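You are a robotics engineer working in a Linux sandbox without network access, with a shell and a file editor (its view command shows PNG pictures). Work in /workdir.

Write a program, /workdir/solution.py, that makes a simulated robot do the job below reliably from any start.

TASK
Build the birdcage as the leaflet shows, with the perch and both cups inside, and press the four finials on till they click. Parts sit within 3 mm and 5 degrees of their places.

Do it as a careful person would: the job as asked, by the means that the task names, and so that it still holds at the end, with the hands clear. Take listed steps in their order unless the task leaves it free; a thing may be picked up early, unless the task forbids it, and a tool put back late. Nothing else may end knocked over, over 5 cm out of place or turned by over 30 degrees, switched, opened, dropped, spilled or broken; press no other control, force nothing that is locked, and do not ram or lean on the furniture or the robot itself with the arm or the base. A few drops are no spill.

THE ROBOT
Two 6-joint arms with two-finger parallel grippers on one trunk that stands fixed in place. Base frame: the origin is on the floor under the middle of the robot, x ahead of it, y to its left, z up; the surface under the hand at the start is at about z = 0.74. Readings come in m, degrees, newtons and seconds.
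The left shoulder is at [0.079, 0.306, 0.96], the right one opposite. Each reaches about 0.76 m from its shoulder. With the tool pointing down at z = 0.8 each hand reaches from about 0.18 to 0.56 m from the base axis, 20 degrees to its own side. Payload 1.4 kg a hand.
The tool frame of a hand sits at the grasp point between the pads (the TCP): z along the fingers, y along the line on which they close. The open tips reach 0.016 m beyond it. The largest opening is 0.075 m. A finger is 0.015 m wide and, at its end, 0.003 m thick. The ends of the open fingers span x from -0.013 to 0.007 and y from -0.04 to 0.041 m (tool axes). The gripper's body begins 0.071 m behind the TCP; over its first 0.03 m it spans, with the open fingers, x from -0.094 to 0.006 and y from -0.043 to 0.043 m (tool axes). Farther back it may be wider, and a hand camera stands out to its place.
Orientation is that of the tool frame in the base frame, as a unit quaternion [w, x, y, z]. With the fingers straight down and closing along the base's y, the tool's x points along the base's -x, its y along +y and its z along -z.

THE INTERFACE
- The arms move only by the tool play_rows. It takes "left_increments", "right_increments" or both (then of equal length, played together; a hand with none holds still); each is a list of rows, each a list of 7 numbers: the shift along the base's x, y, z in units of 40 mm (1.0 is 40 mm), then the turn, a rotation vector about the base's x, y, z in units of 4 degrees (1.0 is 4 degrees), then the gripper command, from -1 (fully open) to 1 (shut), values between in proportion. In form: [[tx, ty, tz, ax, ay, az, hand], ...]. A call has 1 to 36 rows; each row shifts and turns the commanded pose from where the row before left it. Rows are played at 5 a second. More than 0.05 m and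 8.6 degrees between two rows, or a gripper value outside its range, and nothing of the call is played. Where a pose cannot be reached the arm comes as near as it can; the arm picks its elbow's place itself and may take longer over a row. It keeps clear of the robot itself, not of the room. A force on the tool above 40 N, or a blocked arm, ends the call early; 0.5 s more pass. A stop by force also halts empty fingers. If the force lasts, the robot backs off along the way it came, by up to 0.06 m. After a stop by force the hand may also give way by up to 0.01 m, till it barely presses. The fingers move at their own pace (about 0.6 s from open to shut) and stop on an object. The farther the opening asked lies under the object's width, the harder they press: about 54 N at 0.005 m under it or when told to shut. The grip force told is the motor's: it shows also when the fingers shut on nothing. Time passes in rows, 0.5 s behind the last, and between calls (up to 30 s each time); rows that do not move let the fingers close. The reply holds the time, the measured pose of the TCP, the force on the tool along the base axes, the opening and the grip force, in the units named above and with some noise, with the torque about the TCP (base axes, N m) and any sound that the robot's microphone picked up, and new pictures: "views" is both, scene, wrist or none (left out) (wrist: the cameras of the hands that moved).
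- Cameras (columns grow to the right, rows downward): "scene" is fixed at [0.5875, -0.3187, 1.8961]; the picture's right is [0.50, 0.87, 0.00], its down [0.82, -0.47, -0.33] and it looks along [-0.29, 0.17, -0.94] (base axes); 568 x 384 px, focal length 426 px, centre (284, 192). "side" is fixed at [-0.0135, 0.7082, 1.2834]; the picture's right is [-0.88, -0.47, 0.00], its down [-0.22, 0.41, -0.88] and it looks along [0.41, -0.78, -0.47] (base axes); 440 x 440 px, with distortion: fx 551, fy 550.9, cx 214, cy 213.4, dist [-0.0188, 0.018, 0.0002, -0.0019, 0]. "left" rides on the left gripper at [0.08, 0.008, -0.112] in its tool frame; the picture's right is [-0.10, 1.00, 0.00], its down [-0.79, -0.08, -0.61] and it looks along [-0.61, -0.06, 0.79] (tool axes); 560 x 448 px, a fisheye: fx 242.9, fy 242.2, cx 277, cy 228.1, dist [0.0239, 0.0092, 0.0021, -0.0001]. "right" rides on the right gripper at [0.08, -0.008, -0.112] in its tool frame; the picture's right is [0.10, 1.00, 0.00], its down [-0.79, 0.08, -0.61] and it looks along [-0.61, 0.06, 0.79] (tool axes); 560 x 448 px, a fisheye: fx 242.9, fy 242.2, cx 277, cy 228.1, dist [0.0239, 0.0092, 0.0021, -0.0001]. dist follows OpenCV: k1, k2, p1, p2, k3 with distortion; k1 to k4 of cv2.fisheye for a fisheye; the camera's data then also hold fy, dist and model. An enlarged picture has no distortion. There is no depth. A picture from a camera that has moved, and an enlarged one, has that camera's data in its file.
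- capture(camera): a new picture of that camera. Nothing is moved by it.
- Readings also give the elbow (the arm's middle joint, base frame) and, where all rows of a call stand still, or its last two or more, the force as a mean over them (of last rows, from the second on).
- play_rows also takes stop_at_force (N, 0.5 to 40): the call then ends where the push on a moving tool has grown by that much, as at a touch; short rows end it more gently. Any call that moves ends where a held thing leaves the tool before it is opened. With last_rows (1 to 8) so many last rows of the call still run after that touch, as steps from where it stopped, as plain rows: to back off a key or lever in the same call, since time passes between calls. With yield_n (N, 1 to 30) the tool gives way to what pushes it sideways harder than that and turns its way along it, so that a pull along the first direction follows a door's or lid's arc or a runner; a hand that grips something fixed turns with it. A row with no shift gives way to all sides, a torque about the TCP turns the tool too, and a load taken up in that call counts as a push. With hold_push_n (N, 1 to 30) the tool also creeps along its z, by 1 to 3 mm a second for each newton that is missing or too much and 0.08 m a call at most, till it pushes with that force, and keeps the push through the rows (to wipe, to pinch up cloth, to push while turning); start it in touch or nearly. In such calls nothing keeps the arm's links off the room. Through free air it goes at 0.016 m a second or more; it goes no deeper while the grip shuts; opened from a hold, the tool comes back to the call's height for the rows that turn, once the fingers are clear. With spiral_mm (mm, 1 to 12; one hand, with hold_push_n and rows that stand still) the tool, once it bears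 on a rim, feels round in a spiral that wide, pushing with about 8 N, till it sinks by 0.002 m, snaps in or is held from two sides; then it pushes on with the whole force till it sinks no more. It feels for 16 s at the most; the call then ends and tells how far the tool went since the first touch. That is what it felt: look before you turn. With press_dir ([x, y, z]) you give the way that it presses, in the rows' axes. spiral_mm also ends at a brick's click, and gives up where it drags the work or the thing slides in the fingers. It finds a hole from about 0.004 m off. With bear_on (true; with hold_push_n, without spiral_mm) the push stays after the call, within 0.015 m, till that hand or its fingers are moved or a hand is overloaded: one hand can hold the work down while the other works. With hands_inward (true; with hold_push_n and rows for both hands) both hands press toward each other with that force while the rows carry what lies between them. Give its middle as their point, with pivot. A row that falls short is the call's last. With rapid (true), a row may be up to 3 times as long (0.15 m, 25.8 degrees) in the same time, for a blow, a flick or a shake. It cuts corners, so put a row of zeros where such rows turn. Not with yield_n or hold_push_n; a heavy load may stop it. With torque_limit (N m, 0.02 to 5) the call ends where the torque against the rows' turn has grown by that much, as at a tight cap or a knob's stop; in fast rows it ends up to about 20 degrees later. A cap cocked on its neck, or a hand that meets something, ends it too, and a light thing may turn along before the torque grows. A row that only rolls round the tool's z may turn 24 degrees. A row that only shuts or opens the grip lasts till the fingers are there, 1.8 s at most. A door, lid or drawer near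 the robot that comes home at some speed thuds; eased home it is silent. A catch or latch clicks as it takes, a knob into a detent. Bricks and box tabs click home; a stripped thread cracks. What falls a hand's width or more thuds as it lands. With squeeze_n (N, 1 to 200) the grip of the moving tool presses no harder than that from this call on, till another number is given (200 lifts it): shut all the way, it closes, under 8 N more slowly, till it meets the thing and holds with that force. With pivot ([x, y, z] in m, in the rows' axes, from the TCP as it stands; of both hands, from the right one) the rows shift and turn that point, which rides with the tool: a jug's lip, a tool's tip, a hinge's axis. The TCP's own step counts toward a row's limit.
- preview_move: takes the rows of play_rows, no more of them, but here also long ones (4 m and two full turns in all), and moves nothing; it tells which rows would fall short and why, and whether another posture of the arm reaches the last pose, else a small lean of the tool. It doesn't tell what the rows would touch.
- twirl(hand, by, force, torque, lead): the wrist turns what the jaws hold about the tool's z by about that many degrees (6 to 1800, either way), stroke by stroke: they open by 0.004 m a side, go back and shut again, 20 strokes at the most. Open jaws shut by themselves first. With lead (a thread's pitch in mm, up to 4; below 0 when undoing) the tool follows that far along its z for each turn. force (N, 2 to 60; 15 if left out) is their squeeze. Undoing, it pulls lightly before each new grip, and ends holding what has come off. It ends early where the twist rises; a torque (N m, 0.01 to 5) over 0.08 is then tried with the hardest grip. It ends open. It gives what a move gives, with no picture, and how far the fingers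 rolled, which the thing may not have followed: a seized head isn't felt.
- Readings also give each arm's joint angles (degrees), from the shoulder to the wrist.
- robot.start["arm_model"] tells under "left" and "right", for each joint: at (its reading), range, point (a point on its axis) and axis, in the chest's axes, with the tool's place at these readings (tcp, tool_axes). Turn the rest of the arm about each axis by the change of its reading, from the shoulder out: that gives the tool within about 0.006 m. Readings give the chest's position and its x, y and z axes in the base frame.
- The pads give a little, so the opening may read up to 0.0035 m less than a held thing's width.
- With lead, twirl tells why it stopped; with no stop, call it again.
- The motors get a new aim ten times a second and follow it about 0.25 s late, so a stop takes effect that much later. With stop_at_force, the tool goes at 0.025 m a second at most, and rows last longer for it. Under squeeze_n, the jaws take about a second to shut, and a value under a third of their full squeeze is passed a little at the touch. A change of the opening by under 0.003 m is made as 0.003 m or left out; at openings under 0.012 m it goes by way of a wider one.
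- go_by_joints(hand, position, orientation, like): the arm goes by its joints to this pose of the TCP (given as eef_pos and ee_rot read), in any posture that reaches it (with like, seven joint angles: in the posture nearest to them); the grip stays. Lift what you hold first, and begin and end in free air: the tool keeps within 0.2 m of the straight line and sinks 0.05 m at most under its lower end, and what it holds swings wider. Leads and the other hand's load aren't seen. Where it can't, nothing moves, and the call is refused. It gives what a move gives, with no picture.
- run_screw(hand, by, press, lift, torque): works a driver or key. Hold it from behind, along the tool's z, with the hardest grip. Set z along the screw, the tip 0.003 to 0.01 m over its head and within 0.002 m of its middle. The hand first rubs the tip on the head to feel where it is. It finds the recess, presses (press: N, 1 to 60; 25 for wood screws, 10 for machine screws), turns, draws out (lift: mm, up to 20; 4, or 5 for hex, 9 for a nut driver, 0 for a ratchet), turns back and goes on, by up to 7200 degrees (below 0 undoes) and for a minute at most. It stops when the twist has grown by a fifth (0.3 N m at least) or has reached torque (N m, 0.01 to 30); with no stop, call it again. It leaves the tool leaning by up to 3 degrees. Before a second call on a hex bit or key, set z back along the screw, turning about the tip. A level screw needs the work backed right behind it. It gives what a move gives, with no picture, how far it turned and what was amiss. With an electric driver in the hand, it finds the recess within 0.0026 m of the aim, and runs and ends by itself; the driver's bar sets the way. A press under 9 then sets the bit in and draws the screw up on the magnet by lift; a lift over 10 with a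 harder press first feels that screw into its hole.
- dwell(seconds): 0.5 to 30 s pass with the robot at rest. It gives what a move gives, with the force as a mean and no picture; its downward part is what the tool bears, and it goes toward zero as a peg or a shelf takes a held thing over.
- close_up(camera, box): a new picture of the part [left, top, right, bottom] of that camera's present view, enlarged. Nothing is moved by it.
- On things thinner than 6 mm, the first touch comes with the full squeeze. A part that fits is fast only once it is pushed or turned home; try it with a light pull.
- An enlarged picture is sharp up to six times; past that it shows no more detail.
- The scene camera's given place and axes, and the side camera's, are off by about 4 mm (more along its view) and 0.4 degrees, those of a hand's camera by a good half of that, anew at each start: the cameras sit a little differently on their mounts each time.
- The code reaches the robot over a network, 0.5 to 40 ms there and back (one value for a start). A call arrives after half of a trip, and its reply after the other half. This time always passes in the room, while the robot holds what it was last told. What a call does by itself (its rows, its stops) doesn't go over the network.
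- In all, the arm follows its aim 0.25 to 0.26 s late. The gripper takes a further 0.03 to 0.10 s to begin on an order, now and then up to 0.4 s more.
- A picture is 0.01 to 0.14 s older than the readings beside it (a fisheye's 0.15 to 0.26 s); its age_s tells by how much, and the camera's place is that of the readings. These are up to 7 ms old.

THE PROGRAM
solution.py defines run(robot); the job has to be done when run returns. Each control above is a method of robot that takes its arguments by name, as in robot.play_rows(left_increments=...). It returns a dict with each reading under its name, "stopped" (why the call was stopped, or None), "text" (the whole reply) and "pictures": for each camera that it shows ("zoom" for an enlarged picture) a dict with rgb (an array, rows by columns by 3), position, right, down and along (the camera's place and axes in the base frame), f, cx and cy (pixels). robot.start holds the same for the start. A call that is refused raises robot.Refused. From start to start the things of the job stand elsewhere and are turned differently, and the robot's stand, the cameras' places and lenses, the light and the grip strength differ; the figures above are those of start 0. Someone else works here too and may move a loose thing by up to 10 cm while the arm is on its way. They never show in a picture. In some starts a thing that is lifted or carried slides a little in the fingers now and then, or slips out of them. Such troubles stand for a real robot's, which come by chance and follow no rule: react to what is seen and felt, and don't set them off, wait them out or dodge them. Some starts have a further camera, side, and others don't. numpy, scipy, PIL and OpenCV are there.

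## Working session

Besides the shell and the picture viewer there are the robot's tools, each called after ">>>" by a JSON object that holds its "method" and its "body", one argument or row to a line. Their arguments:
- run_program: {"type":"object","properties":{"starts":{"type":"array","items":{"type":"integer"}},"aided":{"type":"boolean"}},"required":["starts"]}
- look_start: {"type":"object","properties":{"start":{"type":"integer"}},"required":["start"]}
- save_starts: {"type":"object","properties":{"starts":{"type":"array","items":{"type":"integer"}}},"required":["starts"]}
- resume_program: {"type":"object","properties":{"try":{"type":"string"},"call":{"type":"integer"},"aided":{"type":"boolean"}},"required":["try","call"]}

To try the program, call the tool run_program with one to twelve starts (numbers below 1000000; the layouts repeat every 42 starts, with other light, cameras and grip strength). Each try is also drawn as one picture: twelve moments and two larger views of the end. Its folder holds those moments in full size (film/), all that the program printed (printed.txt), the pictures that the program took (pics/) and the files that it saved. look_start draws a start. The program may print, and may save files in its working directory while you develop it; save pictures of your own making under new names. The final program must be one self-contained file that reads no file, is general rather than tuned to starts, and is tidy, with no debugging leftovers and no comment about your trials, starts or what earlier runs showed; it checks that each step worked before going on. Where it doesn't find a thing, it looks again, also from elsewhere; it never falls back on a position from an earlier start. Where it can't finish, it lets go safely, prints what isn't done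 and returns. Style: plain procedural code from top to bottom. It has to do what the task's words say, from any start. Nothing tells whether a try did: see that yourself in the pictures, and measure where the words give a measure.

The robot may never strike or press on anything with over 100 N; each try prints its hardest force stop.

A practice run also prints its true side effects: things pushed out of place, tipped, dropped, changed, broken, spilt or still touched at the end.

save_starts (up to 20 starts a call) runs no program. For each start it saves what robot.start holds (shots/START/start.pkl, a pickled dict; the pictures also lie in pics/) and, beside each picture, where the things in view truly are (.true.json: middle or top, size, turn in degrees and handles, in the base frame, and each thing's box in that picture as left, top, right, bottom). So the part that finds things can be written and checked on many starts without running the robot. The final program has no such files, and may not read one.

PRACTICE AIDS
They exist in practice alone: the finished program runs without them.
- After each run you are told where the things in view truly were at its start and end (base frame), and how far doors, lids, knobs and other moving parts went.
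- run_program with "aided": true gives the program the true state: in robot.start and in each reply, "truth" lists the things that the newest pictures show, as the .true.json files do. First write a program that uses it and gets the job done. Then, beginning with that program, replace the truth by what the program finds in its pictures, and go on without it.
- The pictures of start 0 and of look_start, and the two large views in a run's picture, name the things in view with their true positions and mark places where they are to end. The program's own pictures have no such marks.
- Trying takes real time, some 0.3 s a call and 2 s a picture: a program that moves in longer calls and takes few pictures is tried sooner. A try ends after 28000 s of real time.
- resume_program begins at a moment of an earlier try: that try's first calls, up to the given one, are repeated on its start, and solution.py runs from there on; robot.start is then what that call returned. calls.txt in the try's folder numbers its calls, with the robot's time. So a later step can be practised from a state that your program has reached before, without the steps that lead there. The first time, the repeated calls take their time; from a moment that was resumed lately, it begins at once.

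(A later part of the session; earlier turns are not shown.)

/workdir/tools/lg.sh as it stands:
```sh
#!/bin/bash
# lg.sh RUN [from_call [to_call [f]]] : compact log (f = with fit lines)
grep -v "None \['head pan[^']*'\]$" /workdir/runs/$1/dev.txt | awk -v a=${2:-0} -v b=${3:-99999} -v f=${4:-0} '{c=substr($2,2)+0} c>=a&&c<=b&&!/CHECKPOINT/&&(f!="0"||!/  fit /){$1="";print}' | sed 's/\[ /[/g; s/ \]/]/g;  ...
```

```bash
cd /workdir; cat src/30_arms* src/50_motion*
```

```text
# ---------------------------------------------------------------- the arms

SIDE = {'left': 1, 'right': -1}
LOWEST = np.array([-140, -88, 27, -88, -88, -118]) * DEG
HIGHEST = np.array([140, 118, 175, 88, 88, 118]) * DEG
LINKS = [(2, 1, (0.06, 0, 0.96)), (1, 1, (0.02, 0, 0)), (1, 1, (0, 0, 0.264)), (1, 1, (-0.06, 0, 0.245)),
         (0, -1, (0, 0, 0.074)), (2, 1, (0, 0, 0))]      # axis, its sense, place on the link before
WRIST_TO_TOOL = shift(0.044, 0, 0.1663)
STIFFNESS = np.array([400, 400, 400, 40, 25, 25])       # of the joints, N m per radian
WIDEST = 0.075
FINGERTIP = np.array([0.002, 0, 0.015])                 # in the tool's frame


def frames(hand, q):
    """The frames of the six joints and of the tool, for one posture or many."""
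    q = np.asarray(q)
    T, result = shift(0, 0.3 * SIDE[hand], 0), []
    for k, (axis, sense, offset) in enumerate(LINKS):
        step = np.tile(shift(offset), q.shape[:-1] + (1, 1))
        i, j = (axis + 1) % 3, (axis + 2) % 3
        step[..., i, i] = step[..., j, j] = np.cos(q[..., k])
        step[..., j, i] = sense * np.sin(q[..., k])
        step[..., i, j] = -step[..., j, i]
        T = T @ step
        result.append(T)
    return result + [T @ WRIST_TO_TOOL]


def joints(hand, T):
    """The posture for a tool pose; out of reach, its elbow angle is negative."""
    x, z = T[..., :3, 0], T[..., :3, 2]
    wrist = (T @ inv(WRIST_TO_TOOL))[..., :3, 3] - [0.06, 0.3 * SIDE[hand], 0.96]
    azimuth = np.arctan2(wrist[..., 1], wrist[..., 0])
    c, s = np.cos(azimuth), np.sin(azimuth)
    pitch = np.arctan2(z[..., 0] * c + z[..., 1] * s, z[..., 2]) % (2 * np.pi)
    yaw = np.arcsin(np.clip(z[..., 1] * c - z[..., 0] * s, -1, 1))
    ahead = np.stack([np.cos(pitch) * c, np.cos(pitch) * s, -np.sin(pitch)], -1)
    roll = np.arctan2((ahead * np.cross(x, z)).sum(-1), (ahead * x).sum(-1))
    out = np.hypot(wrist[..., 0], wrist[..., 1]) - 0.02 - 0.074 * np.sin(pitch)
    up = wrist[..., 2] - 0.074 * np.cos(pitch)
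    upper, fore = 0.264, np.hypot(0.06, 0.245)
    cosine = (out ** 2 + up ** 2 - upper ** 2 - fore ** 2) / (2 * upper * fore)
    bent = np.arccos(np.clip(cosine, -1, 1))
    shoulder = np.arctan2(out, up) - np.arctan2(fore * np.sin(bent), upper + fore * np.cos(bent))
    elbow = np.where(cosine > 1, -cosine, bent + np.arctan2(0.06, 0.245))
    return np.stack([azimuth, shoulder, elbow, pitch - shoulder - elbow, yaw, roll], -1)


def leeway(q):
    """How far a posture is from the joints' limits."""
    return np.minimum(q - LOWEST, HIGHEST - q).min(-1)


def pointing(yaw, tilt=0.0):
    """The tool pointing down, with its camera looking toward yaw and its fingers tilted that way."""
    return turn(yaw * Z) @ turn(-tilt * Y) @ np.diag([-1.0, 1, -1, 1])


def hand_balls(hand, opening):
    """Balls (x, y, z, radius) that fill the fingers but for their very tips, the body and the camera."""
    rows = [(6, 2, -10, 4, 3), (0, 2.7, -15, 4, 3), (-9, 3.5, -20, 3, 3), (-19, 5, -25, 1, 3),
            (-32, 8, -36, -2, 3), (-46, 11, -62, -5, 4), (-62, 13, -80, -7, 4)]
    balls = [(x, side * (opening / MM / 2 + r), z, r) for z, r, back, front, count in rows
             for x in np.linspace(back, front, count) for side in (1, -1)]
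    balls += [(x, y, -85, 17) for x in (-78, -44, -10) for y in (-28, 0, 28)]
    balls += [(-44, 0, -110, 38), (-44, 0, -140, 42), (-44, 0, -170, 50)]
    balls += [(78, 8 * SIDE[hand], -118, 23), (50, 0, -128, 14), (20, 0, -128, 14)]
    return np.array(balls) * MM


def arm_balls(hand, q):
    """Balls along the upper arm, the forearm and the wrist with its motor, for many postures."""
    links = frames(hand, q)
    f = [T[..., :3, 3] for T in links]
    middles = [f[a] + s * (f[a + 1] - f[a]) for a in (1, 2) for s in (0.25, 0.5, 0.75, 1)] + [(f[3] + f[4]) / 2]
    middles += [f[4] - out * links[3][..., :3, 0] for out in (0.05, 0.082)]
    radii = np.broadcast_to([[0.05]] * 9 + [[0.042]] * 2, np.shape(q)[:-1] + (11, 1))
    return np.concatenate([np.stack(middles, -2), radii], -1)


def part_balls(part):
    """Balls on a grid that fill a part's blocks."""
    balls = []
    for low, high in part['blocks']:
        r = min((high - low).min() / 2, 0.01)
        lines = [np.linspace(a + r, b - r, int(np.ceil((b - a - 2 * r) / 0.022 - 1e-6)) + 1) for a, b in zip(low, high)]
        balls += [(*middle, r) for middle in itertools.product(*lines)]
    return np.array(balls)


def carried(T, balls):
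    """Balls moved by one pose or by many."""
    middles = balls[..., :3] @ np.swapaxes(T[..., :3, :3], -1, -2) + T[..., None, :3, 3]
    return np.concatenate([middles, np.broadcast_to(balls[..., 3:], middles.shape[:-1] + (1,))], -1)


def gap(balls, bodies):
    """The least distance from each set of balls to the bodies, up to 0.05 m."""
    flat = balls.reshape(-1, 4)
    result = np.full(len(flat), 0.05)
    for part, T in bodies:
        local = (flat[:, :3] - T[:3, 3]) @ T[:3, :3]
        for low, high in part['blocks']:
            out = np.maximum(low - local, local - high)
            far = out.max(1)
            near = np.nonzero(far - flat[:, 3] < result)[0]
            distance = norm(np.maximum(out[near], 0)) + np.minimum(far[near], 0) - flat[near, 3]
            result[near] = np.minimum(result[near], distance)
    return result.reshape(balls.shape[:-1]).min(-1)


def bulk(*blocks):
    part = shape()
    for low, high in blocks:
        box(part, low, high)
    return finish(part, *blocks)


TABLE_TOP = (bulk(((-500, -2000, 0), (2000, 2000, TABLE / MM))), np.eye(4))
TRUNK = (bulk(((-150, -440, 807), (169, 440, 877)), ((-60, -45, 880), (50, 45, 1400))), np.eye(4))
SHOULDERS = (bulk(*[((-10, y - 65, 880), (130, y + 65, 1010)) for y in (-300, 300)]), np.eye(4))
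PLATFORM = (bulk(((-150, -430, 810), (168, 430, 875))), np.eye(4))
ARM_BULK = {1: bulk(((-45, -50, -40), (45, 50, 300))), 2: bulk(((-100, -50, -40), (40, 50, 285))),
            3: bulk(((-108, -35, 40), (40, 35, 108))),
            6: bulk(((-94, -50, -215), (6, 50, -50)), ((0, -25, -140), (95, 25, -100)),
                    ((-40, -25, -50), (6, 25, 14)))}      # by the index of the frame that carries it


# ---------------------------------------------------------------- moving the arms

ARMS = {}       # per hand: commanded and read pose, grip, load, and the errors of its readings
THINGS = {}     # name -> pose, of all that stands on the table or in the cage
PLACED = {}     # name -> pose on the cage's floor, of the parts that are built in
FALLEN = set()  # names of the things that have got out of hand, and may lie any way up
SPOILT = []     # tool poses of the grasps that have led to a mishap

# The errors: joint offsets, a twist of the base, a twist of the tool, and one that holds only nearby.
ERROR_SPREAD = np.r_[np.array([1.5, 2.5, 2.5, 3.5, 2.5, 2.5]) * DEG, [7 * MM] * 3, [0.4 * DEG] * 3,
                     [3 * MM] * 3, [0.7 * DEG] * 3, [1.2 * MM] * 3, [0.3 * DEG] * 3]
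PARKED = np.array([60, -30, 110, 70, 0, 0]) * DEG


class Trouble(Exception):
    """A step went wrong and has to be looked at anew."""


def reading(reply, hand):
    T = shift(reply[hand + '_eef_pos'])
    T[:3, :3] = Rotation.from_quat(np.roll(reply[hand + '_ee_rot'], -1)).as_matrix()
    return T


def take_readings(reply):
    for hand, arm in ARMS.items():
        arm.update(read=reading(reply, hand), opening=reply[hand + '_opening'],
                   force=np.array(reply[hand + '_force']))


def true_tool(hand, q=None, error=None):
    """Where the tool really is at these joint readings, by default the present ones."""
    e = ARMS[hand]['error'] if error is None else error
    q = joints(hand, ARMS[hand]['read']) if q is None else q
    return twist(e[6:12]) @ frames(hand, q + e[:6])[-1] @ twist(e[12:18] + e[18:])


def posture(hand, T):
    """The joint readings that really bring the tool to these poses."""
    e = ARMS[hand]['error']
    return joints(hand, inv(twist(e[6:12])) @ T @ inv(twist(e[12:18] + e[18:]))) - e[:6]


def play(robot, hand, postures, **options):
    """Command the postures, one a row; gives the reason if the robot stopped early."""
    arm, rows = ARMS[hand], []
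    if leeway(np.array(postures)).min() < min(leeway(aimed(hand)), 0) - DEG:
        raise Trouble(f'the {hand} arm cannot reach so far')
    for T in frames(hand, np.array(postures))[-1]:
        way, swing = (T - arm['aim'])[:3, 3], rotation_of(T @ inv(arm['aim']))
        rows.append([*way / 0.04, *swing / (4 * DEG), arm['grip']])
        arm['aim'] = T
    for k in range(0, len(rows), 36):
        reply = robot.play_rows(**{hand + '_increments': np.array(rows[k:k + 36]).tolist()}, **options)
        take_readings(reply)
        arm['heard'] += reply['text']
        stopped = reply['stopped'] or ('out of reach' if 'out of reach' in reply['text'] else None)
        if stopped:
            arm['aim'] = arm['read']
        if arm['load'] and arm['opening'] < grip_of(arm['load'][0])['width'] / 2:
            name, arm['load'] = arm['load'][0], None
            FALLEN.add(name)
            raise Trouble(f'the {name} slipped out of the fingers')
        if stopped:
            return stopped
    return None


def aimed(hand):
    return joints(hand, ARMS[hand]['aim'])


def between(a, b, count):
    """Poses from just after a up to b on the straight line."""
    way = rotation_of(b @ inv(a))
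    return np.array([shift(s * (b[:3, 3] - a[:3, 3])) @ about(a[:3, 3], s * way) @ a
                     for s in (np.arange(count) + 1) / count])


def paced(hand, path, step):
    """Rows along a chain of postures, gentle at both ends."""
    dense = np.vstack([np.linspace(a, b, 30, endpoint=False) for a, b in zip(path, path[1:])] + [path[-1]])
    T = frames(hand, dense)[-1]
    turns = Rotation.from_matrix(T[1:, :3, :3] @ np.swapaxes(T[:-1, :3, :3], 1, 2)).magnitude()
    turns = np.maximum(turns, np.abs(np.diff(dense, axis=0)).max(1))
    cost = np.r_[0, np.cumsum(np.maximum(norm(np.diff(T[:, :3, 3], axis=0)) / step, turns / (7 * DEG)))]
    speeds = [min(1, 0.35 * (k + 1), 0.35 * (count - k)) for count in [int(cost[-1]) + 3] for k in range(count)]
    marks = np.cumsum(speeds) / sum(speeds) * cost[-1]
    return np.stack([np.interp(marks, cost, column) for column in dense.T], 1)


def go(robot, hand, path, step=0.035):
    """Move through free air along a chain of postures."""
    stopped = play(robot, hand, paced(hand, [aimed(hand), *path], step))
    if stopped:
        raise Trouble(f'the {hand} arm was stopped: {stopped}')
    arm = ARMS[hand]        # the robot's own aim creeps away from the sum of the rows, so follow it
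    arm['aim'] = between(arm['aim'], arm['read'], 4)[0]


def line(robot, hand, T, step=0.015):
    go(robot, hand, posture(hand, between(true_tool(hand, aimed(hand)), T, 6)), step)


def set_grip(robot, hand, opening, **options):
    ARMS[hand]['grip'] = float(np.clip(1 - 2 * opening / WIDEST, -1, 1))
    return play(robot, hand, [aimed(hand)], **options)


def bodies_of(names):
    return [(shape_of(name), THINGS[name]) for name in names]


def arm_bodies(hand, q=None):
    e = ARMS[hand]['error']
    links = frames(hand, (joints(hand, ARMS[hand]['read']) if q is None else q) + e[:6])
    return [(part, twist(e[6:12]) @ links[k]) for k, part in ARM_BULK.items()]


def load_pose(hand):
    return true_tool(hand) @ ARMS[hand]['load'][1]


def load_bodies(hand):
    return [(shape_of(ARMS[hand]['load'][0]), load_pose(hand))] if ARMS[hand]['load'] else []


def other(hand):
    return 'left' if hand == 'right' else 'right'


def obstacles(*but):
    return [TABLE_TOP, TRUNK] + bodies_of(name for name in THINGS if name not in but)


def surroundings(hand):
    return obstacles() + arm_bodies(other(hand)) + load_bodies(other(hand))


def room_for(hand, q, opening, bodies, load=None):
    """The least gap that the arm and its load, as (name, pose in the tool), leave in each posture.

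    The robot guards its trunk by its readings, so postures that read as near to it count as tight."""
    e, balls = ARMS[hand]['error'], hand_balls(hand, opening)
    as_read = gap(carried(frames(hand, q)[-1], balls), [TRUNK])
    if load:
        balls = np.vstack([balls, carried(load[1], part_balls(shape_of(load[0])))])
    return np.min([np.maximum(as_read, as_read / 4 + 4 * MM),
                   gap(carried(true_tool(hand, q), balls), bodies + [SHOULDERS]),
                   gap(carried(twist(e[6:12]), arm_balls(hand, q + e[:6])), bodies)], 0)


def free_path(hand, goal):
    """Postures that lead to the goal clear of everything: straight, or by a way point or two."""
    arm, start = ARMS[hand], aimed(hand)
    bodies = surroundings(hand)
    ends = np.array([start, goal])
    end_room, end_place = room_for(hand, ends, arm['opening'], bodies, arm['load']), true_tool(hand, ends)[:, :3, 3]

    def clear(a, b):
        q = np.linspace(a, b, int(np.abs(b - a).max() / (2 * DEG)) + 2)
        away = norm(true_tool(hand, q)[:, None, :3, 3] - end_place)
        need = np.minimum((np.minimum(end_room, end_room * 0.7) - MM + 0.15 * away).min(1), 0.02)
        return all((room_for(hand, q[k], arm['opening'], bodies, arm['load']) > need[k]).all()
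                   for k in (slice(2, None, 5), slice(None)) if len(q[k]))

    if clear(start, goal):
        return [goal]
    reached = [[start], [goal]]
    for attempt in range(400):
        side = attempt % 2
        wide = min(attempt / 60, 1.5)
        T = shift(RNG.normal(size=3) * 0.05 * wide + Z * (0.03 + 0.012 * (attempt % 17))) @ true_tool(hand, ends[side])
        way = posture(hand, T) + RNG.normal(size=6) * 0.1 * wide
        if leeway(way) < 0:
            way = ends[side] + (PARKED * [0, 1, 1, 1, 1, 1] - ends[side]) * [0, 1, 1, 1, 1, 0] * RNG.uniform(0.1, 1)
        if clear(ends[side], way):
            reached[side].append(way)
            for across in reached[1 - side][:1] + reached[1 - side][1:][-3:]:
                if clear(way, across):
                    return [across, way, goal] if side else [way, across, goal]
    raise Trouble(f'the {hand} arm finds no free way')


def travel(robot, hand, goal):
    if np.abs(goal - aimed(hand)).max() > 1.5 * DEG:
        go(robot, hand, free_path(hand, goal), 0.03 if ARMS[hand]['load'] else 0.04)


def park(robot, hand):
    travel(robot, hand, PARKED * [SIDE[hand], 1, 1, 1, 1, 1])
```

```bash
cd /workdir; tools/lg.sh 024_start107 60 200; cat runs/024_start107/printed.txt | tail -30
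```

```text
#60 REST finial 2 ('[-1 2.1 0] [0 0 1.3]', 'lies')
#71 held .0164 [-.4 -.3 -.8]
#76 LETGO finial 2 [0 .6 -1.5] [-.1 -.1 .3] [-2.6 .3 7.7]
#81 REST finial 2 ('[1.4 -.4 0] [-0 0 .7]', 'lies')
#81 TAKE finial 2 right 2.54 [-33 27 136 21 43 -95]>[-36 47 111 46 25 48] to [320 -360 742]/90
#84 REST finial 2 ('[-2 -.2 0] [0 -0 .4]', 'lies')
#89 TROUBLE the finial 2 is not where it was
#97 TAKE finial 2 right 2.65 [-34 28 137 18 17 85]>[1 24 146 13 -52 92] to [280 -400 743]/-90
#100 REST finial 2 ('[.1 .6 0] [-0 0 .3]', 'lies')
#108 held .0164 [-.4 -.1 -2]
#112 LETGO finial 2 [.9 -1.5 1.1] [-.3 .4 0] [-2.3 2.7 9.7]
#117 REST finial 2 ('[-1 -3.1 -3.1] [-20 -.1 .7]', 'stands')
#117 TAKE finial 3 right 2.00 [-11 25 151 19 19 57]>[-50 29 133 10 43 -76] to [320 -480 743]/30
#120 REST finial 3 ('[-2.2 -1.1 0] [0 -0 -.9]', 'lies')
#131 held .0164 [1.4 .1 -1.4]
#135 LETGO finial 3 [-.3 .9 .9] [0 -.1 .1] [-3.3 1.4 7.3]
#140 REST finial 3 ('[-1.1 -.6 -3.1] [10 -17.3 -.1]', 'stands')
#140 TAKE finial 4 right 1.49 [6 38 129 44 -1 2]>[-69 47 106 48 20 47] to [235 -528 749]/60
#143 REST finial 4 False
#143 TROUBLE the finial 4 does not lie as it seemed
#161 TAKE finial 4 left 2.79 [7 60 66 56 -8 -69]>[40 30 123 31 -6 -36] to [288 436 749]/150
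#165 REST finial 4 False
#165 TROUBLE the finial 4 does not lie as it seemed
#183 TAKE finial 4 left 1.82 [-7 67 52 62 -3 37]>[39 26 129 25 -3 -42] to [280 449 749]/-90
#187 REST finial 4 False
#187 TROUBLE the finial 4 does not lie as it seemed
Given up: the finial 4 does not lie as it seemed. Not fitted: finial 4
clock 1211.5 calls 954 cpu 240
```

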